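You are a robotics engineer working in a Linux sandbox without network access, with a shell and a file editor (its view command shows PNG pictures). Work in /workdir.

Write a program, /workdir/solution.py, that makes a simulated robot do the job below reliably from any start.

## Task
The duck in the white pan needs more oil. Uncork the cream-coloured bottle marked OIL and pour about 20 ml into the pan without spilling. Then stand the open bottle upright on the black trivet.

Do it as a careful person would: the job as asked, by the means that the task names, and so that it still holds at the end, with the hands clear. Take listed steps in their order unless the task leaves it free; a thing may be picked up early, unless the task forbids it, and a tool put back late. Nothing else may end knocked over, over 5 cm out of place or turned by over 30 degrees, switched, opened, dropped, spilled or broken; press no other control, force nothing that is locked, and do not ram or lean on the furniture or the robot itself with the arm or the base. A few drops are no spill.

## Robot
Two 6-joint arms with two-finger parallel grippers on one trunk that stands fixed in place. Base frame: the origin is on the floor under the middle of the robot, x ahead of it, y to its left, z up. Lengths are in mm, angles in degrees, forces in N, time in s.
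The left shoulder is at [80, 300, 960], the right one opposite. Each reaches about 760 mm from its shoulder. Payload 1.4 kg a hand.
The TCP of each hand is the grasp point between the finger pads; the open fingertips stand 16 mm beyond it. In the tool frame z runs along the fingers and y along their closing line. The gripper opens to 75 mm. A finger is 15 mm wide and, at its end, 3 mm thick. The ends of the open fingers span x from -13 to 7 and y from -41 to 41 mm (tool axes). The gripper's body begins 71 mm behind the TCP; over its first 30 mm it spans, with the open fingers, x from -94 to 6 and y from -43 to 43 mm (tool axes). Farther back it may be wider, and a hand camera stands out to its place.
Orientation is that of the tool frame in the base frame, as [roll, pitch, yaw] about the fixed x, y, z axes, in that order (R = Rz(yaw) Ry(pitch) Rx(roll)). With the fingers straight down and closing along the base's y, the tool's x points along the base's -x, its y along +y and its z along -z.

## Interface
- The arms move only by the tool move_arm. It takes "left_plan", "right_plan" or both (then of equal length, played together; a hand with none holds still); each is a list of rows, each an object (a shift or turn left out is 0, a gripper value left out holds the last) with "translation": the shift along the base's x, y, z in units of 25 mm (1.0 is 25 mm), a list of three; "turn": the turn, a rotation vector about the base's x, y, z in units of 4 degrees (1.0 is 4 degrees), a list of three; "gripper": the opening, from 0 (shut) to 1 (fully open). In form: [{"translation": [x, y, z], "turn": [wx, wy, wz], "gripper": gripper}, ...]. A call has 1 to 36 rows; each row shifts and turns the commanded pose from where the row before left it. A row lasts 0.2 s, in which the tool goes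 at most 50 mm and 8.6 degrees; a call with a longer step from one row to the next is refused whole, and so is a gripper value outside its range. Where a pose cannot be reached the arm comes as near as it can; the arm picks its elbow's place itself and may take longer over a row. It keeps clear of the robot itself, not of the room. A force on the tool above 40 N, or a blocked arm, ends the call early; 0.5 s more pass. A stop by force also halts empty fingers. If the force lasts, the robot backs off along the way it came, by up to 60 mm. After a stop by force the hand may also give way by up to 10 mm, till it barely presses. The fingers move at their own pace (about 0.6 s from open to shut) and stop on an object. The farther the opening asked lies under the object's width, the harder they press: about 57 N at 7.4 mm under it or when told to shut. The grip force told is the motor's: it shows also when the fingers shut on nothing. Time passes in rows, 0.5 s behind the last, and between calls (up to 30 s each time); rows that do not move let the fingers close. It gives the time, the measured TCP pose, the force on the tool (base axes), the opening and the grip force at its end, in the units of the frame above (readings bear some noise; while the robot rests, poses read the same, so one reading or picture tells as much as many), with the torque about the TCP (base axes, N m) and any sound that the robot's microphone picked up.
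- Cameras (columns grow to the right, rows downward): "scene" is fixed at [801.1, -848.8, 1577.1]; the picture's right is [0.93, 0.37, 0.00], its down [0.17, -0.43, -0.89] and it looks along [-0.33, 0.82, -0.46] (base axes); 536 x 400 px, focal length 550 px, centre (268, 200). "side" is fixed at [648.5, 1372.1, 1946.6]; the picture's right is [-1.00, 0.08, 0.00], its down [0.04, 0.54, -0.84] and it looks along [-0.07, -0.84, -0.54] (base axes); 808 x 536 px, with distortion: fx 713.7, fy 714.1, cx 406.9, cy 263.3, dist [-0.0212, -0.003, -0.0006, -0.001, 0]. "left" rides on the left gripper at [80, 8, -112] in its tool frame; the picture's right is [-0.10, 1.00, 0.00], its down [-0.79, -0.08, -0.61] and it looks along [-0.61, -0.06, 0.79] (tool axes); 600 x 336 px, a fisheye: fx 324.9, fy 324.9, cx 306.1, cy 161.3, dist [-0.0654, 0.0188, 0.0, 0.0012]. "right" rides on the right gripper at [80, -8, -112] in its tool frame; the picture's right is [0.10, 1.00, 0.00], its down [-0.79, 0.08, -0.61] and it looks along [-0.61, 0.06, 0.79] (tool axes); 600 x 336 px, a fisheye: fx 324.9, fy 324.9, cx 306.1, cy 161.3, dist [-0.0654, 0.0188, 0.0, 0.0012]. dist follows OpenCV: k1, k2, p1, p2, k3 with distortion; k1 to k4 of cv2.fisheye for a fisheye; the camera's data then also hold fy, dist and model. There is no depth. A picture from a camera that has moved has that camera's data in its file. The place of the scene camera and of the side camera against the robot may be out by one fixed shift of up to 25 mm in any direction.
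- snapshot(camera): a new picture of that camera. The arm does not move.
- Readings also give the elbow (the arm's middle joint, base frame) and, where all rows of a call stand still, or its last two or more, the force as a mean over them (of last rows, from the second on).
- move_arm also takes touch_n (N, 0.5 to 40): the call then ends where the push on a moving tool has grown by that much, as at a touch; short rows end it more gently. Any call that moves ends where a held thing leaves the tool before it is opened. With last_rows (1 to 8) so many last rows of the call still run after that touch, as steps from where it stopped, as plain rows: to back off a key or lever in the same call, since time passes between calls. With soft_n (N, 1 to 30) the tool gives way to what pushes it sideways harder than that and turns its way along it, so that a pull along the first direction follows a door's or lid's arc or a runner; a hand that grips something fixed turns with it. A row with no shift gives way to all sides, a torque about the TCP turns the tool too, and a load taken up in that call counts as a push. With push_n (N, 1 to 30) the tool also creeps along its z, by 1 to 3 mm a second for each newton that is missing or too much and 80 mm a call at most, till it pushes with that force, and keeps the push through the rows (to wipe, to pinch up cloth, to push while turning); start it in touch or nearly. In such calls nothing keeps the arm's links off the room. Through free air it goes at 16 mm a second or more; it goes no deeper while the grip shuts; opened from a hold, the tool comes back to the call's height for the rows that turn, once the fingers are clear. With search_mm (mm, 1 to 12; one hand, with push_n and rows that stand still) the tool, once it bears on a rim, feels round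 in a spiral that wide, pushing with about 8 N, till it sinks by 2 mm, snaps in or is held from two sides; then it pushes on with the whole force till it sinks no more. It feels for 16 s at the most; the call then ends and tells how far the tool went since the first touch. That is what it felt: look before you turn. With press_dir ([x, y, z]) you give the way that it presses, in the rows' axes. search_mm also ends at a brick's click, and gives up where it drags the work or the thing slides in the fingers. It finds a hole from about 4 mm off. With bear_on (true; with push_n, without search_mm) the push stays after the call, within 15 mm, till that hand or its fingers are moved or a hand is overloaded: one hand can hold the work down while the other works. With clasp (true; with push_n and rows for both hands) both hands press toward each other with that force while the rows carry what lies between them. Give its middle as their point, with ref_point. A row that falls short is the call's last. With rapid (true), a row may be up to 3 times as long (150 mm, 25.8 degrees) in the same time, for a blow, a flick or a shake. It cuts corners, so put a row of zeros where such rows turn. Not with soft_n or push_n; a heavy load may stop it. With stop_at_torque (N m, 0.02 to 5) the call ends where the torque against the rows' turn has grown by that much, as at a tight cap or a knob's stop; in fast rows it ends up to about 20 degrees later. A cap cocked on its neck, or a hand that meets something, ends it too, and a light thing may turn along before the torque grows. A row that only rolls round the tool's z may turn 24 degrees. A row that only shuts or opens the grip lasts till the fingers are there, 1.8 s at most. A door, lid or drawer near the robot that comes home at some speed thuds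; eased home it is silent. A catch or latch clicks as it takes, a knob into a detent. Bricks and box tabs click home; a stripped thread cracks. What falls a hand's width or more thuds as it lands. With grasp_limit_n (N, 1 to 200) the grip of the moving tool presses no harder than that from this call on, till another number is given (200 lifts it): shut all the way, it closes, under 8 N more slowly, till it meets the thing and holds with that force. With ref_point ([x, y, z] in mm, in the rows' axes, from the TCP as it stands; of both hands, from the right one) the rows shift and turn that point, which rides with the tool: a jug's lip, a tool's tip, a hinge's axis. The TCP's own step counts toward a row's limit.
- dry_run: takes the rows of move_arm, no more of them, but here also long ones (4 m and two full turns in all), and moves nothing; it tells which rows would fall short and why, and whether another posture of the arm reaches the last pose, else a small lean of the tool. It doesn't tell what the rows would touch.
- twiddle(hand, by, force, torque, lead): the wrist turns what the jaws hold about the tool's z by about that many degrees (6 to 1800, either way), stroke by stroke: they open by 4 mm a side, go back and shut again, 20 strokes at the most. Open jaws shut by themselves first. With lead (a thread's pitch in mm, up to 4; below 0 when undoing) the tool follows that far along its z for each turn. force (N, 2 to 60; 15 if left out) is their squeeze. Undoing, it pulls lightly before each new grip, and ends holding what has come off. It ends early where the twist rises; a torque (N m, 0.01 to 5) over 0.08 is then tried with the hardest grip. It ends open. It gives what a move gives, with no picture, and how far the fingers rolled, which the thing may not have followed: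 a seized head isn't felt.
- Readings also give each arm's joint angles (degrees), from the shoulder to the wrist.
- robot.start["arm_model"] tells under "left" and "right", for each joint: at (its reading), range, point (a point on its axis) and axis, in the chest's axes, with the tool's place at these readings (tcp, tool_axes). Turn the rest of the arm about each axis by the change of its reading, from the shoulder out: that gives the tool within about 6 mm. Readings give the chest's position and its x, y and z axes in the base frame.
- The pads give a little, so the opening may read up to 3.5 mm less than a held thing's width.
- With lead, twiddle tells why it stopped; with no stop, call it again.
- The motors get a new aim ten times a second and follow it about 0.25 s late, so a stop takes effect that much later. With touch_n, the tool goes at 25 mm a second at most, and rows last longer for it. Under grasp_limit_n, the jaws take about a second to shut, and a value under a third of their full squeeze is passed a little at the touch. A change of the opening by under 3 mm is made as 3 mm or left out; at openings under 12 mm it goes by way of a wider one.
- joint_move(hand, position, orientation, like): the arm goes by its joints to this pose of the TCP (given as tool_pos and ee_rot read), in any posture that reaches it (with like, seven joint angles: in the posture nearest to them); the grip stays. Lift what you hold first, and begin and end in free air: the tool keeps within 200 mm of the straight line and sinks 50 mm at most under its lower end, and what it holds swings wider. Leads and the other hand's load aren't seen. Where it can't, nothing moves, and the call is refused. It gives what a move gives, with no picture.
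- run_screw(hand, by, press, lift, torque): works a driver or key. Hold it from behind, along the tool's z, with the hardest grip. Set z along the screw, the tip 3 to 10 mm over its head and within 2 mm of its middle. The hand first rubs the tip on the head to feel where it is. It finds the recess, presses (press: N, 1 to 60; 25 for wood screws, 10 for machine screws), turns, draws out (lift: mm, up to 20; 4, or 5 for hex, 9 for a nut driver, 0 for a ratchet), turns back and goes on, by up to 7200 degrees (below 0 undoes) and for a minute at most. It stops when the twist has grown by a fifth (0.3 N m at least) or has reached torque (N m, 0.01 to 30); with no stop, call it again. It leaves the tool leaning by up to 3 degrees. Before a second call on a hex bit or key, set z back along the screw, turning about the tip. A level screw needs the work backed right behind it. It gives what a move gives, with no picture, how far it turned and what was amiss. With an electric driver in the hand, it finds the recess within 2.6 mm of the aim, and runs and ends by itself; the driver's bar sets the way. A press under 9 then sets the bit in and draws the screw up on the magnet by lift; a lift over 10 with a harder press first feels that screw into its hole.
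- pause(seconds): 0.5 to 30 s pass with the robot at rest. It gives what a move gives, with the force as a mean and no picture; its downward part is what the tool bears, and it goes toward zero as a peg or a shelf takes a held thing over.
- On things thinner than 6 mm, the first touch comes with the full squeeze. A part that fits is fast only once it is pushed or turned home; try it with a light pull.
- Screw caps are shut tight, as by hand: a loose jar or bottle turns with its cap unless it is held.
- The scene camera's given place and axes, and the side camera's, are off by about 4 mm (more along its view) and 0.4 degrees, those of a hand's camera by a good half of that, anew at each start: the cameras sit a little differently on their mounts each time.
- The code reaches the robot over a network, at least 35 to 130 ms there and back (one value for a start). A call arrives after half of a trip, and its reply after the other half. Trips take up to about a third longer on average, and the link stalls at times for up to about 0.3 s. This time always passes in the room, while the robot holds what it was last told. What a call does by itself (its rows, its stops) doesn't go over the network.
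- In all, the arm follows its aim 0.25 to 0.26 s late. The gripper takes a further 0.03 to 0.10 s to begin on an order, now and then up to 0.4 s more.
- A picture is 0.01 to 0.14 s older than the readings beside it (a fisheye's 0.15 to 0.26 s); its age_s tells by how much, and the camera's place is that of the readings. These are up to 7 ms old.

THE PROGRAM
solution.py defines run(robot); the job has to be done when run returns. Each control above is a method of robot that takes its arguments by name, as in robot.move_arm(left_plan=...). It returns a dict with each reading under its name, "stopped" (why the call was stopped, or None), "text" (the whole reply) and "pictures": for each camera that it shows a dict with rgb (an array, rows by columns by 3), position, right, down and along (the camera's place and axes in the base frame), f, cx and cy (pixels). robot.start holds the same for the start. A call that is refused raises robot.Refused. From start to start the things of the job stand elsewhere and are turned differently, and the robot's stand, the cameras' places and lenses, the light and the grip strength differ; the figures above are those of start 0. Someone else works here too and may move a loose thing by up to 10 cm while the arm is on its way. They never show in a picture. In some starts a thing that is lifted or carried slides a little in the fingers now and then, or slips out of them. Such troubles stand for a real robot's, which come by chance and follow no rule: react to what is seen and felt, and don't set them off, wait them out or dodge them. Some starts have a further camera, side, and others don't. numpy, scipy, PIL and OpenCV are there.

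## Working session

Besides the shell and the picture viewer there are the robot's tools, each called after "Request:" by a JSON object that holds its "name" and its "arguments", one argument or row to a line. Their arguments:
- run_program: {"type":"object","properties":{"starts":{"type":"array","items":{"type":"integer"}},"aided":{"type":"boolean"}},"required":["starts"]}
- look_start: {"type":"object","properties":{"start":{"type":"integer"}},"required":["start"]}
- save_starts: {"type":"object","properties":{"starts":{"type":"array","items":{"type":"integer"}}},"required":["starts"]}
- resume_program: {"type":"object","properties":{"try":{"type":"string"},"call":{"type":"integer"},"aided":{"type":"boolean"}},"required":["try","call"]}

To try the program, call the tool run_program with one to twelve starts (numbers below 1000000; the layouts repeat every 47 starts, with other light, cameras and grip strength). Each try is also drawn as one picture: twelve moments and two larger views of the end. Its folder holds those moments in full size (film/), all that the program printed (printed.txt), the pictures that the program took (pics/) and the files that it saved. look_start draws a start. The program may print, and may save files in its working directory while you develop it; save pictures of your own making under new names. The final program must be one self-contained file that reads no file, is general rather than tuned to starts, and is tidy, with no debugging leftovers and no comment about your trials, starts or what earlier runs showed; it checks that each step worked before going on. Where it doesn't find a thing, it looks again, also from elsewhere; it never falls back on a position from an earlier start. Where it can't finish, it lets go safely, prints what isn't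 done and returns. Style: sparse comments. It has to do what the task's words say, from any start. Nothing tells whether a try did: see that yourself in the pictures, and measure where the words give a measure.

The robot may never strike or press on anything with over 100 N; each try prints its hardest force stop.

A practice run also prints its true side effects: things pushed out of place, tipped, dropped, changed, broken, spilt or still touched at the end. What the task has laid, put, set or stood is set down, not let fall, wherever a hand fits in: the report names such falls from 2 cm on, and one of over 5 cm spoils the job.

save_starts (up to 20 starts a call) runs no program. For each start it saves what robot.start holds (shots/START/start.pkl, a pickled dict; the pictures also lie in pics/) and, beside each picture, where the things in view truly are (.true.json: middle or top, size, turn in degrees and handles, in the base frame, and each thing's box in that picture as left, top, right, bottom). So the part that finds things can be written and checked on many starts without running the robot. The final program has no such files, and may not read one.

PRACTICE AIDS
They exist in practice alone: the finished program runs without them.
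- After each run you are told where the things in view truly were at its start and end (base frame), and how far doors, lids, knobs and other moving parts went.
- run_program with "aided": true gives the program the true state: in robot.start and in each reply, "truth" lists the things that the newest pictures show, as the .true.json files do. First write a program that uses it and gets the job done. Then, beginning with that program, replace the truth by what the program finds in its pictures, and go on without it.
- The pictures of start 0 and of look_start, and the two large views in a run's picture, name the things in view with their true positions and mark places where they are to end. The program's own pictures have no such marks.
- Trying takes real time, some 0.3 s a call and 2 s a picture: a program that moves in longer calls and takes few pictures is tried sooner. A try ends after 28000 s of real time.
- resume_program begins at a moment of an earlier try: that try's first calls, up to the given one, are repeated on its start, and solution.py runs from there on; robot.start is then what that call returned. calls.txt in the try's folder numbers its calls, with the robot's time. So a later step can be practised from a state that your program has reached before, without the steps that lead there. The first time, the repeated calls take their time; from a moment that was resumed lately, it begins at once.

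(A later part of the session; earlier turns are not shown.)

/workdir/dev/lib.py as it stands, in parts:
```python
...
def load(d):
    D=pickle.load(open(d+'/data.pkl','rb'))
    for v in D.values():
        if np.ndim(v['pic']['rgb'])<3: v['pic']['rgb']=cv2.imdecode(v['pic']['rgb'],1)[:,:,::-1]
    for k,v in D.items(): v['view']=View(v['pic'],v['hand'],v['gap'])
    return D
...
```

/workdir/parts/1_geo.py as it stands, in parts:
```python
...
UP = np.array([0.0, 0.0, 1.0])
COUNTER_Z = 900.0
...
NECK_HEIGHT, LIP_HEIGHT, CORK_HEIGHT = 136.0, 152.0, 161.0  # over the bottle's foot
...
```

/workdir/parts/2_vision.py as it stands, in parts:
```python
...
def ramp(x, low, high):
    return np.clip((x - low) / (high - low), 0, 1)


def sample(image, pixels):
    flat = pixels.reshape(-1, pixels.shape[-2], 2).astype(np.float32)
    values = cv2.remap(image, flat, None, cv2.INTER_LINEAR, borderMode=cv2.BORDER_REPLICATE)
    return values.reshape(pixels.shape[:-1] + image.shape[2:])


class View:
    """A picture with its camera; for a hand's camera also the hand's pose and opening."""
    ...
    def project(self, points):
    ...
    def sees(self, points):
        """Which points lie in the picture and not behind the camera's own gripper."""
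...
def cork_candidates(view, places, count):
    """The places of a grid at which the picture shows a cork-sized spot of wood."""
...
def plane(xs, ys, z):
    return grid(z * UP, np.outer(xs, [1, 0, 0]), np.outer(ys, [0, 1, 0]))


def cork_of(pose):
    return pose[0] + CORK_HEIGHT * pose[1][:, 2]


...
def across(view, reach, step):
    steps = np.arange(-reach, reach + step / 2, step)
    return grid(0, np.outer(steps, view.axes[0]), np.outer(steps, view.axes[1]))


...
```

```bash
cd /workdir && cat parts/4_job.py
```

```text
# ---------------------------------------------------------------- the job

class Job:
    """The right hand holds the bottle; the left draws the cork and lends its camera."""

    def __init__(self, robot):
        self.arms = Arms(robot)
        self.cameras = [name for name in robot.start["pictures"] if name not in self.arms.chain]
        self.trivet = self.pan = None
        self.rim = None  # the middle of the pan's rim in the right arm's readings
        self.held = None  # the bottle's pose in the right hand
        self.cork = None  # the corked bottle's pose in the left hand
        self.stance = None  # the bottle's pose as the right arm read it while it stood on the counter
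        self.skew = 0.0  # how much farther the right hand is rolled than it reads
        self.open = self.poured = False

    def vantage(self, hand, place, back, height=1110):
        """A pose from which the hand's camera looks down on a place."""
        chain = self.arms.chain[hand]
        outward = 1 if hand == "right" else -1
        headings = bearing(place - chain.shoulder) + outward * np.array([0, 15, 30, 45])
        poses = [(place * [1, 1, 0] - back * level(heading) + height * UP, hand_axes(heading, pitch))
                 for pitch in (58, 54, 50, 44) for heading in headings]
        return next((pose for pose in poses if chain.margin(pose) > 9), poses[-4])

    def survey(self):
        """Note where the fixed cameras see the trivet and the pan; gives the places where they see the bottle."""
        views = [self.arms.look(name) for name in self.cameras]
        trivets = [place for score, place in map(find_trivet, views) if score > 0.6]
        pans = [place for score, place in map(find_pan, views) if score > 0.7]
        self.trivet = np.mean(trivets, 0) if trivets else self.trivet
        self.pan = np.mean(pans, 0) if pans else self.pan
        return [pose[0] for score, pose in sorted(map(search_bottle, views), key=lambda found: -found[0]) if score > 0.3]

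    def home_in(self, hand, bottle, aim, measure, tolerance):
        """Move to aim(bottle) and look, till the hand is where it should be; gives the bottle as last seen."""
        for attempt in range(4):
            self.arms.go(0.6, True, **{hand: aim(bottle)})
            score, bottle = measure(self.arms.look(hand), bottle)
            if score < 0.4:
                break
            if np.linalg.norm(aim(bottle)[0] - self.arms.pose(hand)[0]) < tolerance + 1.5 * attempt:
                return bottle
        return None

    # ------------------------------------------------------------ taking and setting down the bottle

    def find_bottle(self):
        arms = self.arms
        elsewhere = [(np.array([470, y, 0]), 1160) for y in (-150, 50, -350)]
        for place, height in [(place, 1110) for place in self.survey()] + elsewhere:
            for _ in range(3):
                arms.swing(right=self.vantage("right", place, 150, height))
                score, bottle = search_bottle(arms.look("right"))
                if score < 0.4:
                    break
                if apart(bottle[0], place) < 50 and height == 1110:
                    return bottle
                place, height = bottle[0], 1110
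        raise Trouble("the bottle was not found")

    def take_bottle(self):
        for _ in range(5):
            place, axes = self.find_bottle()
            yaw = bearing(axes[:, 0])
            bottle = place, rotation(yaw * UP)
            if self.grasp(bottle, max(yaw + np.arange(0, 360, 90), key=lambda heading: self.ease(bottle, heading))):
                return
        raise Trouble("the bottle could not be taken")

    def ease(self, bottle, heading):
        chain = self.arms.chain["right"]
        if level(heading) @ unit(bottle[0] - chain.shoulder) < 0.3:
            return -100
        over_trivet = self.trivet is not None and apart(bottle[0] - 130 * level(heading), self.trivet) < TRIVET_RADIUS + 35
        return chain.margin(*(approach(bottle, heading, stage) for stage in (OVER, BEFORE, NEAR, GRIP))) - 20 * over_trivet

    def sight(self, view, guess):
        return measure_open(view, guess) if self.open else measure_corked(view, guess, 50, (0, 90), 4)

    def grasp(self, bottle, heading):
        arms = self.arms
        arms.go(right=approach(bottle, heading, OVER))
        if self.sight(arms.look("right"), bottle)[0] < 0.4:
            return False
        seen = self.home_in("right", bottle, lambda seen: approach(seen, heading, BEFORE), self.sight, 15)
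        if seen is None:
            arms.go(0.6, right=approach(bottle, heading, OVER))
            return False
        arms.go(0.6, True, right=approach(seen, heading, NEAR))
        return self.pick_up(seen, heading)

    def pick_up(self, bottle, heading):
        """With the open hand at the standing bottle: grip and lift it, or else withdraw."""
        arms = self.arms
        seen = self.home_in("right", bottle, lambda seen: approach(seen, heading, GRIP),
                            lambda view, guess: measure_close(view, BOTTLE, guess), 4)
        if seen and 39 < arms.grip("right", 0) < 52:
            self.held = inverse(hold(*GRIP, 90 * (arms.gap("right") > 45.7)))
            self.check_hold()
            self.stance = self.bottle()
            self.skew = np.degrees((UP - self.stance[1][:, 2]) @ arms.pose("right")[1][:, 1])
            with suppress(Stopped):
                arms.play({"right": arms.strain("right", UP)}, [0, BOTTLE_WEIGHT])
                arms.shift(0.5, right=(90 * UP, np.zeros(3)))
                if self.holding():
                    return True
            self.lower_bottle()
            self.held = None
        arms.grip("right", 75)
        self.withdraw(seen or bottle, heading)
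        return False

    def withdraw(self, bottle, heading):
        for stage in (NEAR, BEFORE, OVER):
            place, axes = approach(bottle, heading, stage)
            self.arms.go(0.6, right=(np.r_[place[:2], max(place[2], self.arms.pose("right")[0][2])], axes))

    def holding(self, width=37):
        """Whether the right hand has the bottle by its body, or by any part over the given width."""
        return self.held is not None and self.arms.gap("right") > width

    def check_hold(self):
        """See how the bottle sits in the hand."""
        if not self.holding(15):
            raise Trouble("the bottle has slipped out of the hand")
        if not self.holding():
            self.held = compose(self.held, ((inverse(self.held)[0][2] - NECK_HEIGHT) * UP, np.eye(3)))
        score, held = measure_held(self.arms.look("right"), self.held)
        if score > 0.35:
            self.held = held

    def held_well(self, slide):
        """Whether it has slid no more than this, and the oil will miss the lower finger and be seen."""
        self.check_hold()
        x, _, z = self.held[0] + LIP_HEIGHT * self.held[1][:, 2]
        return inverse(self.held)[0][2] < GRIP[1] + slide and 0.93 * z - x > 40 and 80 - x < 1.51 * (z + 112)

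    def secure(self, slide=10):
        """Take the bottle, or grip it anew if it sits badly."""
        if not self.holding(15):
            self.arms.grip("right", 75)
            self.take_bottle()
        elif not self.held_well(slide):
            bottle, heading = self.stand_on_counter()
            if not self.pick_up(bottle, heading):
                self.take_again(bottle, heading)

    def take_again(self, bottle, heading):
        if not any(self.grasp(bottle, heading) for _ in range(4)):
            raise Trouble("the bottle could not be gripped anew")

    def bottle(self):
        return compose(self.arms.pose("right"), self.held)

    def over(self, foot, height):
        """The hand's pose with the bottle truly upright, this high over a place."""
        turn = bearing(foot - self.arms.chain["right"].shoulder) - bearing(self.stance[1] @ self.held[1][2])
        sag = self.stance[0][2] - COUNTER_Z
        return compose((foot + (sag + height) * UP, rotation(turn * UP) @ self.stance[1]), inverse(self.held))

    def lower_bottle(self):
        if self.holding(15):
            with suppress(Stopped):
                self.arms.lower("right", 130)

    def release_bottle(self):
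        """Let go of the bottle that stands; gives its pose and the hand's heading."""
        arms = self.arms
        arms.play({"right": arms.strain("right", -UP)}, [0, 0.4 * BOTTLE_WEIGHT])
        bottle, self.held = self.bottle(), None
        arms.grip("right", 75)
        return bottle, bearing(arms.pose("right")[1][:, 2])

    def stand_on_counter(self):
        foot = np.r_[self.stance[0][:2], COUNTER_Z]
        if self.trivet is not None:
            foot[1] = min(foot[1], self.trivet[1] - 2 * TRIVET_RADIUS)
        self.arms.go(0.8, right=self.over(foot, 110))
        with suppress(Stopped):
            self.arms.go(0.6, True, right=self.over(foot, 25))
        self.lower_bottle()
        return self.release_bottle()

    # ------------------------------------------------------------ the cork

    def uncork(self):
        arms = self.arms
        low = {hand: arms.pose(hand) for hand in arms.chain if arms.pose(hand)[0][2] < 1000}
        if low:
            arms.go(**{hand: (place * [1, 1, 0] + 1030 * UP, axes) for hand, (place, axes) in low.items()})
        station = np.array([400.0, -90, 1178]), rotation(29 * level(235))  # where both arms pull with little friction
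        for deeper in (0, 2, 4, 2, 7, 4):
            self.secure()
            with suppress(Stopped):
                arms.go(1, True, right=compose(station, hold(GRIP[0], GRIP[1] - CORK_HEIGHT, GRIP[2], 94)))
            if not self.holding():
                continue
            self.open = self.pinch(deeper) and self.pull()
            if self.open:
                return self.put_cork_down()
            self.release_cork()
        raise Trouble("the cork could not be drawn")

    def pinch(self, deeper):
        """Take hold of the cork, with the left hand squarely opposite the right."""
        arms, bottle = self.arms, self.bottle()
        opposite = bearing(self.held[1][2]) + 180

        def aim(back):
            return lambda bottle: compose(bottle, hold(PINCH[0] - deeper + back, PINCH[1] + back / 8 - deeper / 2, PINCH[2], opposite))

        arms.swing(left=aim(150)(bottle))
        bottle = self.home_in("left", bottle, aim(80), lambda view, guess: measure_corked(view, guess, 60), 12)
        bottle = bottle and self.home_in("left", bottle, aim(25), lambda view, guess: measure_close(view, CORKED, guess), 5)
        if not bottle:
            return False
        arms.go(0.5, True, left=aim(0)(bottle))
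        self.cork = compose(inverse(arms.pose("left")), bottle)
        return 20 < arms.grip("left", 0) < 30

    def pull(self):
        """Tug the hands apart, harder each time, in such a way that the soft wrists stay as they are."""
        arms, slack, taut = self.arms, 4, False
        axis = compose(arms.pose("left"), self.cork)[1][:, 2]
        start = {hand: arms.pose(hand)[0] for hand in arms.chain}
        strains = {"left": arms.strain("left", axis), "right": arms.strain("right", -self.bottle()[1][:, 2])}
        # Both hands also rise with the pull, so that the bottle's recoil stays clear of the counter.
        paths = {hand: lambda n, strain=strain: (strain(n)[0] + n * UP, strain(n)[1]) for hand, strain in strains.items()}
        for force in range(10, 47, 2):
            rise = np.linspace(slack, force, np.clip(force // 4, 5, 7))
            try:
                if not taut:
                    arms.play(paths, [0, slack / 2, slack])
                arms.play(paths, np.r_[rise, force, rise[::-1]], rapid=force > 34)
                taut = True
            except Stopped:
                taut = False
            left, right = (arms.pose(hand)[0] - start[hand] for hand in ("left", "right"))
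            gripping = arms.gap("left") > 18 and self.holding()
            if "pop" in arms.reading["text"] or gripping and (left - right) @ axis > 30:
                return True
            if not gripping:
                break
            if not taut:
                arms.shift(0.5, **dict.fromkeys(start, (-(left + right) / 2, np.zeros(3))))
        if taut:
            arms.play(paths, [slack, slack / 2, 0])
        return False

    def release_cork(self):
        self.cork = None
        self.arms.grip("left", 75)
        self.arms.shift(0.6, left=(40 * UP - 80 * self.arms.pose("left")[1][:, 2], np.zeros(3)))

    def put_cork_down(self):
        """Stand the cork on a bare spot of the counter, left of the trivet."""
        arms = self.arms
        if self.holding():
            arms.go(0.7, right=(np.array([430.0, -190, 1085]), hand_axes(40, GRIP[2])))
        with suppress(Stopped):
            anchor = self.stance[0] * [1, 1, 0] + [0, 200, TRIVET_Z] if self.trivet is None else self.trivet
            arms.swing(left=self.vantage("left", anchor + [20, 170, 0], 180))
            view = arms.look("left")
            score, seen = find_trivet(view, self.trivet)
            if score > 0.6:
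                anchor = self.trivet = seen
            spots = [anchor + [x, y, COUNTER_Z - TRIVET_Z] for y in (200, 240, 280) for x in (10, 40, 70)]
            spot = min(spots, key=lambda spot: max(clutter(view, spot), 0.03))
            spot[2] = max(COUNTER_Z, spot[2])
            axes = hand_axes(bearing(spot - arms.chain["left"].shoulder), PINCH[2] + 2)
            arms.go(left=(spot + 120 * UP, axes))
            arms.go(0.5, True, left=(spot + 68 * UP, axes))
            if arms.gap("left") > 18:
                arms.lower("left", 110)
        if arms.gap("left") < 18:
            print("The cork has slipped out of the hand.")
        self.cork = None
        arms.grip("left", 60)
        arms.shift(0.5, left=(80 * UP - 30 * arms.pose("left")[1][:, 2], np.zeros(3)))
        arms.grip("left", 75)

    # ------------------------------------------------------------ pouring

    def find_pan(self):
        pans = [place for score, place in (find_pan(self.arms.look(name)) for name in self.cameras) if score > 0.45]
        if pans and (self.pan is None or min(apart(place, self.pan) for place in pans) > 30):
            self.pan = np.mean(pans, 0)
        if self.pan is None:
            raise Trouble("the pan was not found")
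        self.rim = self.pan + (self.stance[0][2] - COUNTER_Z) * UP

    def over_pan(self, tilt, spot):
        """The hand's pose with the tilted bottle at a spot's height over the rim and its lip, once level, over that spot."""
        spot, tipped = self.rim + spot, np.radians(min(tilt, FIRST_TILT))
        z = spot[2] + 25 * np.sin(tipped) + self.held[0][0] * np.cos(tipped)
        shoulder = self.arms.chain["right"].shoulder * [1, 1, 0]
        heading, pitch = bearing(spot - shoulder), GRIP[2] - 4
        reach = min(apart(spot, shoulder), 728 - max(z - 1050, 0))  # a stretched arm is unsteady
        lip = hand_axes(heading - 8, pitch, -90) @ (self.held[0] + LIP_HEIGHT * self.held[1][:, 2])
        return shoulder + reach * level(heading) - lip * [1, 1, 0] + z * UP, hand_axes(heading - 8, pitch, self.skew - tilt)

    def tilt(self):
        return lean(self.bottle()[1][:, 2]) + self.skew

    def roll(self, angle):
        arms = self.arms
        place, axes = arms.pose("right")
        try:
            arms.play({"right": lambda s: (np.zeros(3), rotation(-s * axes[:, 2]))}, [0, angle, angle])
        except Stopped:  # the hand sags after a stop
            arms.go(0.5, right=(place, axes @ rotation(-angle * UP)))
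            arms.wait(1)

    def watch(self, before=None):
        """How much stirs under the lip, whether the pan has got more oil since a picture before, and the last picture."""
        views = []
        for _ in range(5):
            views.append(self.arms.look("right"))
            time.sleep(0.05)
        wetter = before is not None and yellowing(before, views[-1], self.rim) > 0.06
        return np.median(flicker(views, self.bottle())), wetter, views[-1]

    def pour(self):
        self.find_trivet()
        for slide in (10, 10, 14, 18, 18, 18):
            with suppress(Stopped):
                self.secure(slide)
                self.tip_over_pan(slide)
            if self.poured:
                return
        raise Trouble("the bottle could not be held steady over the pan")

    def tip_over_pan(self, slide):
        arms = self.arms
        self.find_pan()
        arms.go(0.8, right=self.over_pan(0, NEAR_SIDE + 10 * UP))
        if not self.held_well(slide):
            return
        self.find_pan()
        arms.go(0.6, right=self.over_pan(0, NEAR_SIDE))
        spot = NEAR_SIDE
        try:
            arms.follow({"right": lambda s: self.over_pan(FIRST_TILT * s, NEAR_SIDE)}, 0.6, 2)
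            if not self.held_well(slide):
                return
            score, rim = measure_rim(arms.look("right"), self.rim)
            self.rim, spot = rim if score > 0.35 else self.rim, BARE_SPOT
            for above in (15, 6, 0):  # coming from above, the joints' friction helps to carry the arm
                place, axes = self.over_pan(FIRST_TILT, spot + above * UP)
                shift, turn = difference(arms.pose("right"), (place, axes))
                arms.shift(0.4, 1, right=(shift - np.clip(shift[2], 0, 8) * UP, turn))
            if self.held_well(slide):
                self.dose()
        finally:
            top = self.tilt()
            arms.follow({"right": lambda s: self.over_pan(top * (1 - s), spot + (ASIDE - spot) * s ** np.array([3, 3, 0.8]))}, 1, 0)

    def dose(self):
        """Tip the bottle little by little till oil shows, then to the angle beyond the first drops that lets out the dose."""
        arms, first = self.arms, None
        stir, _, view = self.watch()
        stirs = [stir]
        while self.tilt() < 105:
            self.roll(0.5)
            stir, wetter, view = self.watch(view)
            stream, dripped = np.clip(3 * np.median(stirs), 10, 14), first is not None
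            stirs.append(stir)
            if not (wetter or stir > stream):
                first = None
            elif not dripped:
                first = self.tilt()
            if wetter or dripped and stir > stream:
                full = first + DOSE_TILT * arms.gap("right")
                self.roll(full - self.tilt())
                end = arms.reading["t"] + DOSE_TIME
                if full - self.tilt() > 0.7:
                    self.roll(full - self.tilt())
                stir, wetter, view = self.watch(view)
                if wetter or stir > stream:
                    self.poured = True
                    arms.wait(0.5)
                    return time.sleep(max(0, end - arms.reading["t"]))
                first = None
        raise Trouble("no oil came")

    # ------------------------------------------------------------ the trivet

    def find_trivet(self):
        """Look at the trivet with the left hand's camera, going elsewhere if it is not in view."""
        arms = self.arms
        known = [] if self.trivet is None else [self.trivet]
        for place in known + [np.array([450, y, TRIVET_Z]) for y in (150, 0, 300, -150)]:
            for _ in range(2):
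                pose = self.vantage("left", place + [0, 50, 0], 180)
                if np.linalg.norm(arms.pose("left")[0] - pose[0]) > 40:
                    arms.swing(left=pose)
                score, seen = find_trivet(arms.look("left"), place)
                if score < 0.6:
                    break
                if apart(seen, place) < 60:
                    self.trivet = seen
                    return
                place = seen
        raise Trouble("the trivet was not found")

    def miss(self, bottle, camera="left"):
        """The level way from the bottle's foot to the trivet's middle, and the bottle, each if the camera sees it."""
        view = self.arms.look(camera)
        found, trivet = find_trivet(view, self.trivet)
        score, seen = measure_open(view, bottle)
        seen = seen if score > 0.3 else None
        return (trivet - (seen or bottle)[0]) * [1, 1, 0] if found > 0.5 else None, seen

    def land(self):
        """Bring the bottle down on the trivet; gives whether it may be let go."""
        arms = self.arms
        foot = np.r_[self.trivet[:2], TRIVET_Z]
        arms.go(right=self.over(foot, 100))
        self.check_hold()
        for _ in range(3):
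            with suppress(Stopped):
                arms.go(0.6, True, right=self.over(foot, 25))
            if not self.holding():
                self.lower_bottle()
                return True
            miss, _ = self.miss(self.bottle())
            if miss is None or np.linalg.norm(miss) > 80:
                break
            if np.linalg.norm(miss) < 30:
                self.lower_bottle()
                miss, _ = self.miss(self.bottle())
                if miss is None or np.linalg.norm(miss) < 50 or not self.holding():
                    return True
                break
            foot = foot + miss
        arms.go(0.6, right=self.over(foot, 100))
        arms.go(right=self.over(foot - [0, 220, 0], 100))
        return False

    def stand_on_trivet(self):
        for _ in range(4):
            self.check_hold()
            self.find_trivet()
            try:
                if not self.land():
                    continue
            except Stopped:
                continue
            bottle, heading = self.release_bottle()
            self.withdraw(bottle, heading)
            sights = [self.miss(bottle, camera) for camera in self.arms.chain]
            misses = [np.linalg.norm(miss) for miss, seen in sights if miss is not None and seen]
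            if not misses:
                raise Trouble("the bottle is not seen standing on the trivet")
            if min(misses) < TRIVET_RADIUS - 30:
                return
            self.take_again(bottle, heading)
        raise Trouble("the bottle could not be brought onto the trivet")

    def let_go(self):
        """Set down whatever the hands still hold."""
        if self.cork is not None:
            (self.put_cork_down if self.open else self.release_cork)()
        if self.holding(15):
            self.check_hold()
            self.withdraw(*self.stand_on_counter())


def run(robot):
    job = Job(robot)
    steps = [("uncork the bottle", job.uncork), ("pour the oil", job.pour),
             ("stand the bottle on the trivet", job.stand_on_trivet)]
    try:
        while steps:
            steps[0][1]()
            steps.pop(0)
    except (Trouble, robot.Refused) as trouble:
        print("Not done: %s (%s)." % (", ".join(name for name, _ in steps), trouble))
        try:
            job.let_go()
        except (Trouble, robot.Refused) as trouble:
            print("The hands could not be emptied (%s)." % trouble)
```

```bash
cd /workdir && cat dev/trace.py dev/lib.py dev/mkc.py dev/sum.sh dev/pour.sh; ls dev | head -100; ls runs | tail -30
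```

```text
# ---- development only
import pickle, functools
np.set_printoptions(precision=1,suppress=True,linewidth=220)
CMD={}; DATA={}; STATE={'t':0,'truth':[]}
def LOG(*a):
    with open('log.txt','a') as f: print('%6.1f'%STATE['t'],*a,file=f)
def thing(T,name):
    L=[t for t in T or [] if t['name']==name and 'centre' in t]
    return L[0] if L else None
def brief(x):
    if isinstance(x,View): return 'view%d'%x.n
    if isinstance(x,tuple) and len(x)==2 and getattr(x[1],'shape',0)==(3,3): return '<%s z%s h%.0f>'%(x[0],(x[1][:,2]*57.3)[:2],bearing(x[1][:,0]))
    if isinstance(x,(tuple,list)): return '('+' '.join(brief(y) for y in x[:4])+')'
    if isinstance(x,(float,np.floating)): return '%.3f'%x
    if callable(x): return ''
    return str(x) if np.size(x)<7 else '..'
class Spy:
    def __init__(s,r): s.r=r; s.start=r.start; s.Refused=r.Refused; CMD.update({h:np.array(r.start[h+'_tool_pos']) for h in ('left','right')})
    def __getattr__(s,k):
        def f(**kw):
            x=getattr(s.r,k)(**kw); STATE['t']=x.get('t',STATE['t']); STATE['last']=x
            if x.get('truth'): STATE['truth']=x['truth']
            if k=='move_arm':
                for h in ('left','right'):
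                    if x['stopped']: CMD[h]=None
                    if CMD.get(h) is not None: CMD[h]=CMD[h]+25*np.sum([r.get('translation',[0,0,0]) for r in kw.get(h+'_plan',[{}])],0)
            if k!='snapshot':
                extra=[l for l in x['text'].split('\n') if l and not l.startswith(('t:','left_','right_','chest','left joints','right joints','stops so far'))]
                if extra or x['stopped']: LOG('   !',x['stopped'],extra)
            return x
        return f
_look=Arms.look
def look(self,camera):
    v=_look(self,camera); v.n=len(DATA); x=STATE['last']
    DATA[v.n]=dict(pic=x['pictures'][camera],hand=v.hand,gap=v.gap,truth=x.get('truth'),camera=camera,t=STATE['t'],calls=[])
    return v
Arms.look=look
def wrap_vision(name):
    f=globals()[name]
    def g(view,*a,**k):
        r=f(view,*a,**k); DATA[view.n]['calls'].append((name,[x for x in a if not isinstance(x,list) or len(x)>2],r))
        tr=thing(DATA[view.n]['truth'],{'find_trivet':'trivet','find_pan':'shallow casserole pan'}.get(name,'oil bottle'))
        LOG('  see',name,view.n,DATA[view.n]['camera'],brief(r),'' if not tr or name=='clutter' else 'true %s %s %s'%(tr['centre'],tr['yaw'],tr['tilt']))
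        return r
    globals()[name]=g
for n in ('search_bottle','measure_corked','measure_close','measure_open','measure_held','find_trivet','find_pan','clutter','measure_rim'): wrap_vision(n)
_play=Arms.play
def play(self,paths,marks,**k):
    try: _play(self,paths,marks,**k)
    finally:
        for h in paths:
            p,R=self.pose(h); LOG('    ',h,'%d/%.0f'%(len(marks)-1,max(marks)),p,'head %.0f pitch %.1f'%(bearing(R[:,2]),-np.degrees(np.arcsin(R[2,2]))),'gap',self.gap(h),'F',self.reading[h+'_contact_force'],'q',self.joints(h).round(),'' if CMD.get(h) is None else (CMD[h]-p).round())
Arms.play=play
def wrap_job(cls,name):
    f=getattr(cls,name)
    def g(self,*a,**k):
        LOG('>',name,*map(brief,a)); r=f(self,*a,**k); LOG('<',name,brief(r)); return r
    setattr(cls,name,g)
for n,f in list(vars(Job).items()):
    if callable(f) and not isinstance(f,staticmethod) and n not in ('__init__','vantage','ease','bottle','tilt','over','holding','over_pan','watch','roll'): wrap_job(Job,n)
for n in ('grip','lower'): wrap_job(Arms,n)
_flicker=flicker
def flicker(views,bottle):
    r=_flicker(views,bottle); tr=thing(DATA[views[-1].n]['truth'],'oil bottle')
    LOG('  flicker',views[0].n,'t','','tilt %.1f'%lean(bottle[1][:,2]),[int(round(x)) for x in r],'' if not tr else 'true %s %s read %s'%(tr['centre'],tr['tilt'],bottle[0]+76*bottle[1][:,2]))
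    for v in views: DATA[v.n]['pic']=dict(DATA[v.n]['pic'],rgb=cv2.imencode('.png',np.asarray(DATA[v.n]['pic']['rgb'])[:,:,2::-1])[1]); DATA[v.n]['bottle']=bottle; DATA[v.n]['first']=views[0].n
    return r
_run=run
def run(robot):
    try: _run(Spy(robot))
    finally: pickle.dump(DATA,open('data.pkl','wb'))
import sys,pickle,glob,time,json,os
sys.path.insert(0,'/workdir/dev')
exec(open('/workdir/parts/1_geo.py').read()); exec(open('/workdir/parts/2_vision.py').read())
from mont import mont
np.set_printoptions(precision=1,suppress=True,linewidth=200)
def thing(T,name):
    L=[t for t in T or [] if t['name']==name and 'centre' in t]
    return L[0] if L else None
def draw(view,shapes,pose,label='',size=300,col=(0,255,0),flip=True,tall=2):
    px=outline(shapes,pose,view)[1] if pose else []
    if len(px)==0: px=view.middle[None]
    c=(px.min(0)+px.max(0))/2; h=max(np.ptp(px,axis=0).max()*0.6,20); k=size*tall/(2*h)
    M=np.array([[k,0,size/2-k*c[0]],[0,k,size*tall/2-k*c[1]]])
    im=cv2.warpAffine(view.rgb[:,:,::-1].astype(np.uint8),M,(size,int(tall*size)),flags=cv2.INTER_CUBIC)
    for p in px@M[:,:2].T+M[:,2]: cv2.circle(im,tuple(int(round(x)) for x in p),1,col,-1)
    if flip and view.hand is not None: im=im[::-1,::-1].copy()
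    for i,l in enumerate(label.split('\n')): cv2.putText(im,l,(3,16+18*i),0,0.5,(255,0,255),2)
    return im
def load(d):
    D=pickle.load(open(d+'/data.pkl','rb'))
    for v in D.values():
        if np.ndim(v['pic']['rgb'])<3: v['pic']['rgb']=cv2.imdecode(v['pic']['rgb'],1)[:,:,::-1]
    for k,v in D.items(): v['view']=View(v['pic'],v['hand'],v['gap'])
    return D
def calls(pattern,name):
    for d in sorted(glob.glob('/workdir/runs/'+pattern)):
        if not os.path.exists(d+'/data.pkl'): continue
        for k,v in load(d).items():
            for c in v.get('calls',[]):
                if c[0]==name: yield os.path.basename(d).replace('start','s')+':%s'%k,v,c[1],c[2]
# collect views in which the corked bottle was searched/measured, with a reference pose
from lib import *
S=[]
for d in sorted(glob.glob('/workdir/runs/0[345]*')):
    if not os.path.exists(d+'/data.pkl') or int(os.path.basename(d)[:3])<36: continue
    D=pickle.load(open(d+'/data.pkl','rb'))
    for k,v in D.items():
        for c in v['calls']:
            if c[0] in ('search_bottle','measure_corked'):
                S.append(dict(name=os.path.basename(d).replace('start','')+':%d'%k,pic=v['pic'],hand=v['hand'],gap=v['gap'],camera=v['camera'],kind=c[0],args=c[1],res=c[2],truth=thing(v['truth'],'oil bottle')))
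print(len(S))
for s in S: s['pic']=dict(s['pic'],rgb=cv2.imencode('.png',np.asarray(s['pic']['rgb'])[:,:,2::-1].astype(np.uint8))[1])
pickle.dump(S,open('corked.pkl','wb'))
import collections
C=collections.defaultdict(list)
for s in S: C[s['kind'],s['camera']].append(s['res'][0])
for k,v in C.items(): print(k,len(v),np.percentile(v,[0,2,5,10,50,100]).round(2)*100,[(s['name'],round(s['res'][0],2)) for s in S if (s['kind'],s['camera'])==k and s['res'][0]<(0.42 if s['hand'] else 0.33)])
#!/bin/bash
for d in /workdir/runs/$1; do
python - $d <<'PY'
import sys,re,os
L=open(sys.argv[1]+'/log.txt').read().split('\n')
out=[]
pull=[re.search(r'left \d+/(\d+)',l).group(1) for l in L if re.search(r'left 1\d/[1-9]\d',l)]
held=[re.search(r'\((\S+) <\[(.*?)\] z\[(.*?)\]',l).groups() for l in L if 'see measure_held' in l]
low=[ '%s:%s'%(m.group(1),m.group(2)) for l in L for m in [re.search(r'see (measure_\w+) \d+ \w+ \((0\.[0-4]\d)',l)] if m]
print(os.path.basename(sys.argv[1]),'grasps',sum('> grasp' in l for l in L),'pinches',sum('> pinch' in l for l in L),'pull',pull[-1:] ,'held',[' '.join('%.0f'%float(x) for x in h[1].split()) for h in held],'low',low)
for l in L:
    if '!' in l and l.count('heard: pop')==0: print('     ',l[:220])
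PY
done
#!/bin/bash
for d in /workdir/runs/$1; do echo $(basename $d) gap $(grep "right .* gap" $d/log.txt | grep -v "gap 7" | tail -1 | sed 's/.*gap \([0-9.]*\).*/\1/') n $(grep -c flicker $d/log.txt) $(grep flicker $d/log.txt | tail -${2:-5} | sed 's/^ *\([0-9.]*\) .*flicker \([0-9]*\).* tilt \([0-9.]*\) \(\[[0-9, ]*\]\)\( true \[.*\] \([0-9]*\) read\)\?.*/\2@\3\4\6/' | tr -d ' '); done
base.py
bott.png
cam.py
corked.pkl
counter.py
crops.pkl
ducks.pkl
exp.py
exp.sh
exp1.py
exp2.py
fits.py
fl.py
fs.py
held.pkl
held_set.py
kin.py
layouts.npy
lib.py
mkc.py
mkp.py
mkw.py
mont.py
onset.py
opt.py
parts_v1
parts_v2
parts_v3
parts_v4
parts_v5
pc
pour.sh
quick.py
rim.py
rims.pkl
rp
scan.py
scan2.py
scene0.png
scene1.png
sets.pkl
show.py
side0.png
skew.py
solution_036.py
sum.sh
t1.py
t10.py
t11.py
t12.py
t13.py
t14.py
t15.py
t16.py
t17.py
t18.py
t19.py
t2.py
t20.py
t21.py
t22.py
t23.pkl
t23.py
t24.py
t25.py
t26.py
t27.py
t28.py
t29.pkl
t29.py
t3.py
t30.py
t31.py
t32.py
t33.py
t34.py
t35.py
t36.py
t37.py
t38.pkl
t38.py
t39.py
t4.py
t40.py
t41.py
t42.py
t43.py
t44.py
t45.py
t46.py
t47.py
t48.py
t49.py
t5.py
t50.py
t51.py
t52.py
t53.py
t54.py
t55.py
050_start54
050_start58
050_start60
050_start61
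050_start64
050_start68
050_start75
050_start82
051_start100
051_start101
051_start104
051_start105
051_start106
051_start110
051_start94
051_start95
051_start96
051_start97
051_start98
051_start99
052_start141
052_start142
052_start143
052_start144
052_start146
052_start147
052_start151
052_start152
052_start153
052_start157
```

```bash
cd /workdir/dev && cat > t60.py <<'E'
from lib import *
S=pickle.load(open('corked.pkl','rb'))
for s in S: s['pic']=dict(s['pic'],rgb=cv2.imdecode(s['pic']['rgb'],1)[:,:,::-1])
F=[s for s in S if s['kind']=='search_bottle' and s['camera']=='right' and '157' in s['name']]
ims=[]
for s in F[:6]:
    v=View(s['pic'],s['hand'],s['gap'])
    print(s['name'],round(s['res'][0],2),v.rgb.reshape(-1,3).mean(0),np.percentile(v.rgb.reshape(-1,3),90,axis=0))
    w=(v.woodiness*255).astype(np.uint8)
    ims.append(np.hstack([v.rgb[:,:,::-1].astype(np.uint8),np.dstack([w]*3)])[::-1,::-1])
cv2.imwrite('v.png',np.vstack(ims[:4]))
E
python t60.py; grep -n "search_bottle\|find_bottle" ../runs/052_start157/log.txt | head -20
```

```text
052_157:2 0.23 [103.6  72.5  62.5] [218. 189. 165.]
052_157:3 0.21 [98.5 68.2 58.7] [210. 181. 158.]
052_157:4 0.2 [89.8 55.9 47.6] [199. 168. 146.]
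052_157:5 0.21 [88.9 63.2 53.7] [184. 154. 134.]
052_157:6 0.73 [103.9  65.8  55.6] [213. 182. 160.]
052_157:7 0.21 [101.8  70.2  60.5] [216. 186. 163.]
6:   1.2 > find_bottle
12:   1.2   see search_bottle 0 scene (0.519 <[ 510.  -107.6  899.2] z[ 0.2 -0.3] h94>) true [502.0, -92.0, 976.0] 103.0 0
13:   1.2   see search_bottle 1 side (0.600 <[ 503.9 -103.4  900.6] z[0.1 0.2] h14>) true [502.0, -92.0, 976.0] 103.0 0
16:   5.0   see search_bottle 2 right (0.230 <[505.  -92.8 908.3] z[-4.8  1.9] h136>) true [502.0, -92.0, 976.0] 103.0 0
18:   6.4   see search_bottle 3 right (0.206 <[ 511.5 -224.1  902.4] z[2.3 2.5] h28>) true [502.0, -92.0, 976.0] 103.0 0
20:   8.4   see search_bottle 4 right (0.200 <[ 577.6 -223.4  898.6] z[-2.7  0.9] h43>) true [502.0, -92.0, 976.0] 103.0 0
22:  10.8   see search_bottle 5 right (0.211 <[496.5 -36.4 928.6] z[-1.2 -2.9] h-26>) true [502.0, -92.0, 976.0] 103.0 0
24:  14.1   see search_bottle 6 right (0.729 <[ 511.8 -109.   896. ] z[-0.5  2.2] h101>) true [502.0, -92.0, 976.0] 103.0 0
26:  16.7   see search_bottle 7 right (0.212 <[494.9 -96.6 909.1] z[-2.7  1.7] h57>) true [502.0, -92.0, 976.0] 103.0 0
```

View /workdir/dev/v.png

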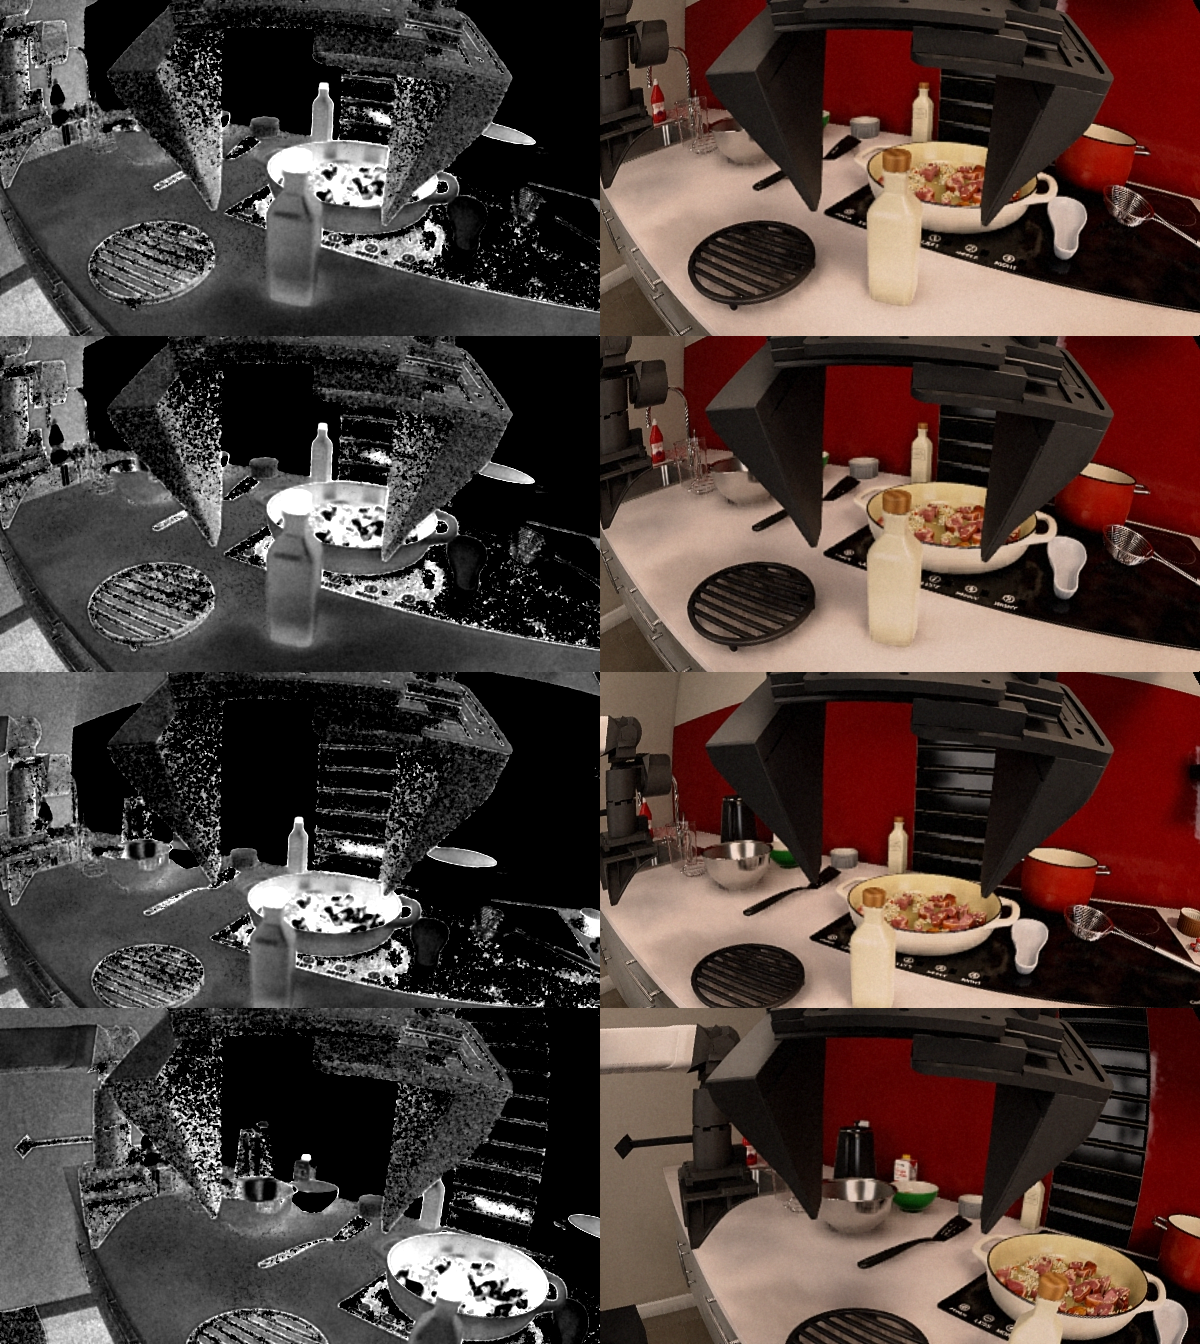

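```bash
cd /workdir/dev && cat > t61.py <<'E'
from lib import *
import collections
S=pickle.load(open('corked.pkl','rb'))
for s in S: s['pic']=dict(s['pic'],rgb=cv2.imdecode(s['pic']['rgb'],1)[:,:,::-1])
def w0(rgb):
    r, g, b = np.moveaxis(gaussian_filter(rgb, (0.6, 0.6, 0)), -1, 0)
    hue = (g - b) / np.maximum(r - b, 1)
    return ramp((r - b) / (r + 10), 0.15, 0.45) * ramp(hue, 0.18, 0.33) * ramp(hue, 0.8, 0.65)
def wb(rgb,lo=0.15,hi=0.45,p=92,h=(0.18,0.33,0.8,0.65)):
    white=np.percentile(rgb[::4,::4],p,axis=(0,1))
    r, g, b = np.moveaxis(gaussian_filter(rgb*white.mean()/white, (0.6, 0.6, 0)), -1, 0)
    hue = (g - b) / np.maximum(r - b, 1)
    return ramp((r - b) / (r + 10), lo, hi) * ramp(hue, h[0],h[1]) * ramp(hue, h[2],h[3])
V={'old':w0,'wb':wb,'wb.2.5':lambda x:wb(x,.2,.5),'wb.15.55':lambda x:wb(x,.15,.55),'wb.1.5':lambda x:wb(x,.1,.5)}
casts={'none':[1,1,1],'warm':[1.05,1,0.93],'cold':[0.94,1,1.07],'green':[.97,1.04,.97],'pink':[1.03,.96,1.03]}
R=collections.defaultdict(list); info=[]
for s in S:
    v=View(s['pic'],s['hand'],s['gap'])
    if s['res'][0]>(0.5 if s['hand'] else 0.42): cork=cork_of(s['res'][1])
    elif s['truth'] and s['kind']=='search_bottle': cork=np.array(s['truth']['centre'])+85*UP
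    else: continue
    if not v.sees(cork[None])[0]: continue
    px=v.project(cork); scale=v.focal[0]/np.linalg.norm(cork-v.eye)
    white=np.percentile(v.rgb[::4,::4],92,axis=(0,1))
    c=sample(gaussian_filter(v.rgb,(2*scale,2*scale,0)),px[None,None])[0,0]; cb=c*white.mean()/white
    info.append((s['camera'],(c[0]-c[2])/(c[0]+10),(c[1]-c[2])/(c[0]-c[2]),(cb[0]-cb[2])/(cb[0]+10),(cb[1]-cb[2])/(cb[0]-cb[2]),white[0]/white[2]))
    places=plane(np.arange(300, 720, 4), np.arange(-480, 400, 4), COUNTER_Z + CORK_HEIGHT) if s['kind']=='search_bottle' else cork_of(s['args'][0])+across(v,s['args'][1],2)
    for cn,cast in casts.items():
        rgb=np.clip(v.rgb*cast,0,255).astype(np.float32)
        for n,f in V.items():
            v.__dict__['woodiness']=f(rgb).astype(np.float32)
            C=cork_candidates(v,places,6)
            d=np.linalg.norm(v.project(C)-px,axis=-1)/scale if len(C) else np.array([])
            ok=np.nonzero(d<(12 if s['res'][0]>0.42 else 30))[0]
            R[s['kind'],s['camera'],n,cn].append(ok[0] if len(ok) else 9)
for cam in ('scene','side','right','left'):
    a=np.array([i[1:] for i in info if i[0]==cam]); print(cam,len(a)); print((np.percentile(a,[0,5,50,95,100],axis=0).T*100).round())
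for k in sorted({k[:3] for k in R}):
    print(k,len(R[k+('none',)]),{cn:[int((np.array(R[k+(cn,)])>j).sum()) for j in (0,1,3)] for cn in casts})
E
time python t61.py
```

```text
scene 84
[[  4.  21.  58.  69.  75.]
 [ 37.  41.  49.  53.  58.]
 [  1.   9.  56.  66.  69.]
 [ 28.  36.  52.  55.  61.]
 [ 94.  99. 106. 123. 126.]]
side 86
[[  7.  24.  55.  68.  72.]
 [ 11.  39.  49.  53.  56.]
 [  5.  14.  52.  66.  69.]
 [ 18.  42.  51.  55.  56.]
 [ 96. 100. 106. 116. 121.]]
right 297
[[ 13.  49.  56.  66.  74.]
 [ 40.  43.  50.  55.  76.]
 [  8.  46.  52.  62.  70.]
 [ 40.  45.  52.  57.  76.]
 [ 91. 100. 110. 125. 137.]]
left 99
[[ 65.  68.  72.  76.  77.]
 [ 37.  38.  43.  47.  49.]
 [ 62.  66.  70.  73.  74.]
 [ 40.  41.  47.  50.  51.]
 [ 92. 102. 109. 115. 129.]]
('measure_corked', 'left', 'old') 99 {'none': [0, 0, 0], 'warm': [0, 0, 0], 'cold': [0, 0, 0], 'green': [0, 0, 0], 'pink': [0, 0, 0]}
('measure_corked', 'left', 'wb') 99 {'none': [0, 0, 0], 'warm': [0, 0, 0], 'cold': [0, 0, 0], 'green': [0, 0, 0], 'pink': [0, 0, 0]}
('measure_corked', 'left', 'wb.1.5') 99 {'none': [0, 0, 0], 'warm': [0, 0, 0], 'cold': [0, 0, 0], 'green': [0, 0, 0], 'pink': [0, 0, 0]}
('measure_corked', 'left', 'wb.15.55') 99 {'none': [0, 0, 0], 'warm': [0, 0, 0], 'cold': [0, 0, 0], 'green': [0, 0, 0], 'pink': [0, 0, 0]}
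('measure_corked', 'left', 'wb.2.5') 99 {'none': [0, 0, 0], 'warm': [0, 0, 0], 'cold': [0, 0, 0], 'green': [0, 0, 0], 'pink': [0, 0, 0]}
('measure_corked', 'right', 'old') 205 {'none': [1, 0, 0], 'warm': [10, 2, 2], 'cold': [0, 0, 0], 'green': [0, 0, 0], 'pink': [3, 0, 0]}
('measure_corked', 'right', 'wb') 205 {'none': [0, 0, 0], 'warm': [0, 0, 0], 'cold': [0, 0, 0], 'green': [0, 0, 0], 'pink': [0, 0, 0]}
('measure_corked', 'right', 'wb.1.5') 205 {'none': [0, 0, 0], 'warm': [0, 0, 0], 'cold': [0, 0, 0], 'green': [0, 0, 0], 'pink': [0, 0, 0]}
('measure_corked', 'right', 'wb.15.55') 205 {'none': [0, 0, 0], 'warm': [0, 0, 0], 'cold': [0, 0, 0], 'green': [0, 0, 0], 'pink': [0, 0, 0]}
('measure_corked', 'right', 'wb.2.5') 205 {'none': [0, 0, 0], 'warm': [0, 0, 0], 'cold': [0, 0, 0], 'green': [0, 0, 0], 'pink': [0, 0, 0]}
('search_bottle', 'right', 'old') 92 {'none': [20, 3, 2], 'warm': [62, 32, 15], 'cold': [14, 3, 3], 'green': [15, 4, 3], 'pink': [25, 10, 9]}
('search_bottle', 'right', 'wb') 92 {'none': [16, 4, 4], 'warm': [15, 2, 2], 'cold': [15, 4, 4], 'green': [16, 4, 4], 'pink': [16, 4, 4]}
('search_bottle', 'right', 'wb.1.5') 92 {'none': [16, 4, 4], 'warm': [14, 2, 2], 'cold': [15, 4, 4], 'green': [16, 4, 4], 'pink': [16, 4, 4]}
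('search_bottle', 'right', 'wb.15.55') 92 {'none': [14, 4, 4], 'warm': [15, 4, 4], 'cold': [14, 4, 4], 'green': [15, 4, 4], 'pink': [15, 4, 4]}
('search_bottle', 'right', 'wb.2.5') 92 {'none': [14, 4, 4], 'warm': [15, 4, 4], 'cold': [14, 4, 4], 'green': [14, 4, 4], 'pink': [14, 4, 4]}
('search_bottle', 'scene', 'old') 84 {'none': [6, 6, 6], 'warm': [16, 12, 11], 'cold': [8, 8, 6], 'green': [6, 6, 6], 'pink': [14, 9, 6]}
('search_bottle', 'scene', 'wb') 84 {'none': [6, 6, 6], 'warm': [6, 6, 6], 'cold': [6, 6, 6], 'green': [6, 6, 6], 'pink': [6, 6, 6]}
('search_bottle', 'scene', 'wb.1.5') 84 {'none': [7, 6, 6], 'warm': [7, 7, 6], 'cold': [7, 6, 6], 'green': [7, 6, 6], 'pink': [7, 7, 6]}
('search_bottle', 'scene', 'wb.15.55') 84 {'none': [9, 7, 6], 'warm': [9, 7, 6], 'cold': [10, 7, 6], 'green': [9, 6, 6], 'pink': [9, 7, 6]}
('search_bottle', 'scene', 'wb.2.5') 84 {'none': [7, 6, 6], 'warm': [7, 6, 6], 'cold': [7, 6, 6], 'green': [7, 6, 6], 'pink': [7, 6, 6]}
('search_bottle', 'side', 'old') 86 {'none': [4, 2, 2], 'warm': [10, 7, 4], 'cold': [5, 4, 3], 'green': [4, 4, 4], 'pink': [9, 4, 4]}
('search_bottle', 'side', 'wb') 86 {'none': [4, 4, 4], 'warm': [4, 4, 4], 'cold': [4, 4, 4], 'green': [3, 3, 3], 'pink': [4, 4, 4]}
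('search_bottle', 'side', 'wb.1.5') 86 {'none': [4, 4, 4], 'warm': [4, 4, 4], 'cold': [4, 4, 4], 'green': [4, 3, 3], 'pink': [4, 4, 4]}
('search_bottle', 'side', 'wb.15.55') 86 {'none': [4, 4, 4], 'warm': [4, 4, 4], 'cold': [4, 4, 4], 'green': [4, 4, 3], 'pink': [4, 4, 4]}
('search_bottle', 'side', 'wb.2.5') 86 {'none': [4, 4, 4], 'warm': [4, 4, 4], 'cold': [4, 4, 4], 'green': [4, 4, 3], 'pink': [4, 4, 4]}
real	2m50.593s
user	2m49.428s
sys	0m1.239s
```

```bash
cd /workdir/dev && cat > t62.py <<'E'
from lib import *
import collections
S=pickle.load(open('corked.pkl','rb'))
S=[s for s in S if s['kind']=='search_bottle']
for s in S: s['pic']=dict(s['pic'],rgb=cv2.imdecode(s['pic']['rgb'],1)[:,:,::-1])
def wb(rgb,lo=0.2,hi=0.5,p=92,h=(0.18,0.33,0.8,0.65)):
    white=np.percentile(rgb[::4,::4],p,axis=(0,1))
    r, g, b = np.moveaxis(gaussian_filter(rgb*white.mean()/white, (0.6, 0.6, 0)), -1, 0)
    hue = (g - b) / np.maximum(r - b, 1)
    return ramp((r - b) / (r + 10), lo, hi) * ramp(hue, h[0],h[1]) * ramp(hue, h[2],h[3])
ims=[]
for s in S:
    v=View(s['pic'],s['hand'],s['gap'])
    if s['res'][0]>(0.5 if s['hand'] else 0.42): cork=cork_of(s['res'][1])
    elif s['truth'] and s['kind']=='search_bottle': cork=np.array(s['truth']['centre'])+85*UP
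    else: continue
    if not v.sees(cork[None])[0]: continue
    px=v.project(cork); scale=v.focal[0]/np.linalg.norm(cork-v.eye)
    places=plane(np.arange(300, 720, 4), np.arange(-480, 400, 4), COUNTER_Z + CORK_HEIGHT)
    v.__dict__['woodiness']=wb(v.rgb).astype(np.float32)
    C=cork_candidates(v,places,6)
    d=np.linalg.norm(v.project(C)-px,axis=-1)/scale if len(C) else np.array([])
    ok=np.nonzero(d<(12 if s['res'][0]>0.42 else 30))[0]
    if not len(ok):
        print(s['name'],s['camera'],round(s['res'][0],2),d)
        im=v.rgb[:,:,::-1].astype(np.uint8).copy()
        for c in v.project(C): cv2.circle(im,tuple(int(x) for x in c),5,(0,255,0),1)
        cv2.circle(im,tuple(int(x) for x in px),2,(255,0,0),1)
        im=cv2.getRectSubPix(im,(150,150),tuple(float(x) for x in px)); im=cv2.resize(im,(300,300),interpolation=cv2.INTER_CUBIC)
        cv2.putText(im,s['name'],(3,16),0,0.5,(255,0,255),2); ims.append(im)
while len(ims)%5: ims.append(ims[0]*0)
cv2.imwrite('v.png',np.vstack([np.hstack(ims[i:i+5]) for i in range(0,len(ims),5)]))
E
time python t62.py
```

```text
036_10:9 scene 0.22 [171.1  84.5 127.4 146.4 145.3  79.2]
036_10:18 scene 0.2 [ 83.9 167.5 144.1 140.3 123.9 198.3]
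041_15:2 right 0.49 [20.  53.2]
041_19:8 scene 0.26 [141.  106.3 192.2 160.9 215.  129.6]
041_19:9 side 0.27 [141.8 110.7  56.4 167.9 229.5 111.9]
042_19:8 scene 0.26 [127.8  93.7 181.2 146.7 201.4 115.4]
042_19:9 side 0.3 [128.5  98.4  42.  153.6 132.2 215.7]
042_20:2 right 0.47 [15.4]
046_20:2 right 0.47 [15.4]
047_24:9 side 0.19 [261.2 176.4 217.9 326.  218. ]
050_54:1 side 0.27 [215.3 274.4 350.9 238.8 322.3 257.2]
050_60:9 scene 0.21 [168.6 179.5 223.  332.5 302.7 192.4]
050_60:18 scene 0.19 [171.4 182.  227.7 343.6 310.8 291.1]
051_99:2 right 0.44 [14.4 56.3]
real	0m7.535s
user	0m7.152s
sys	0m0.435s
```

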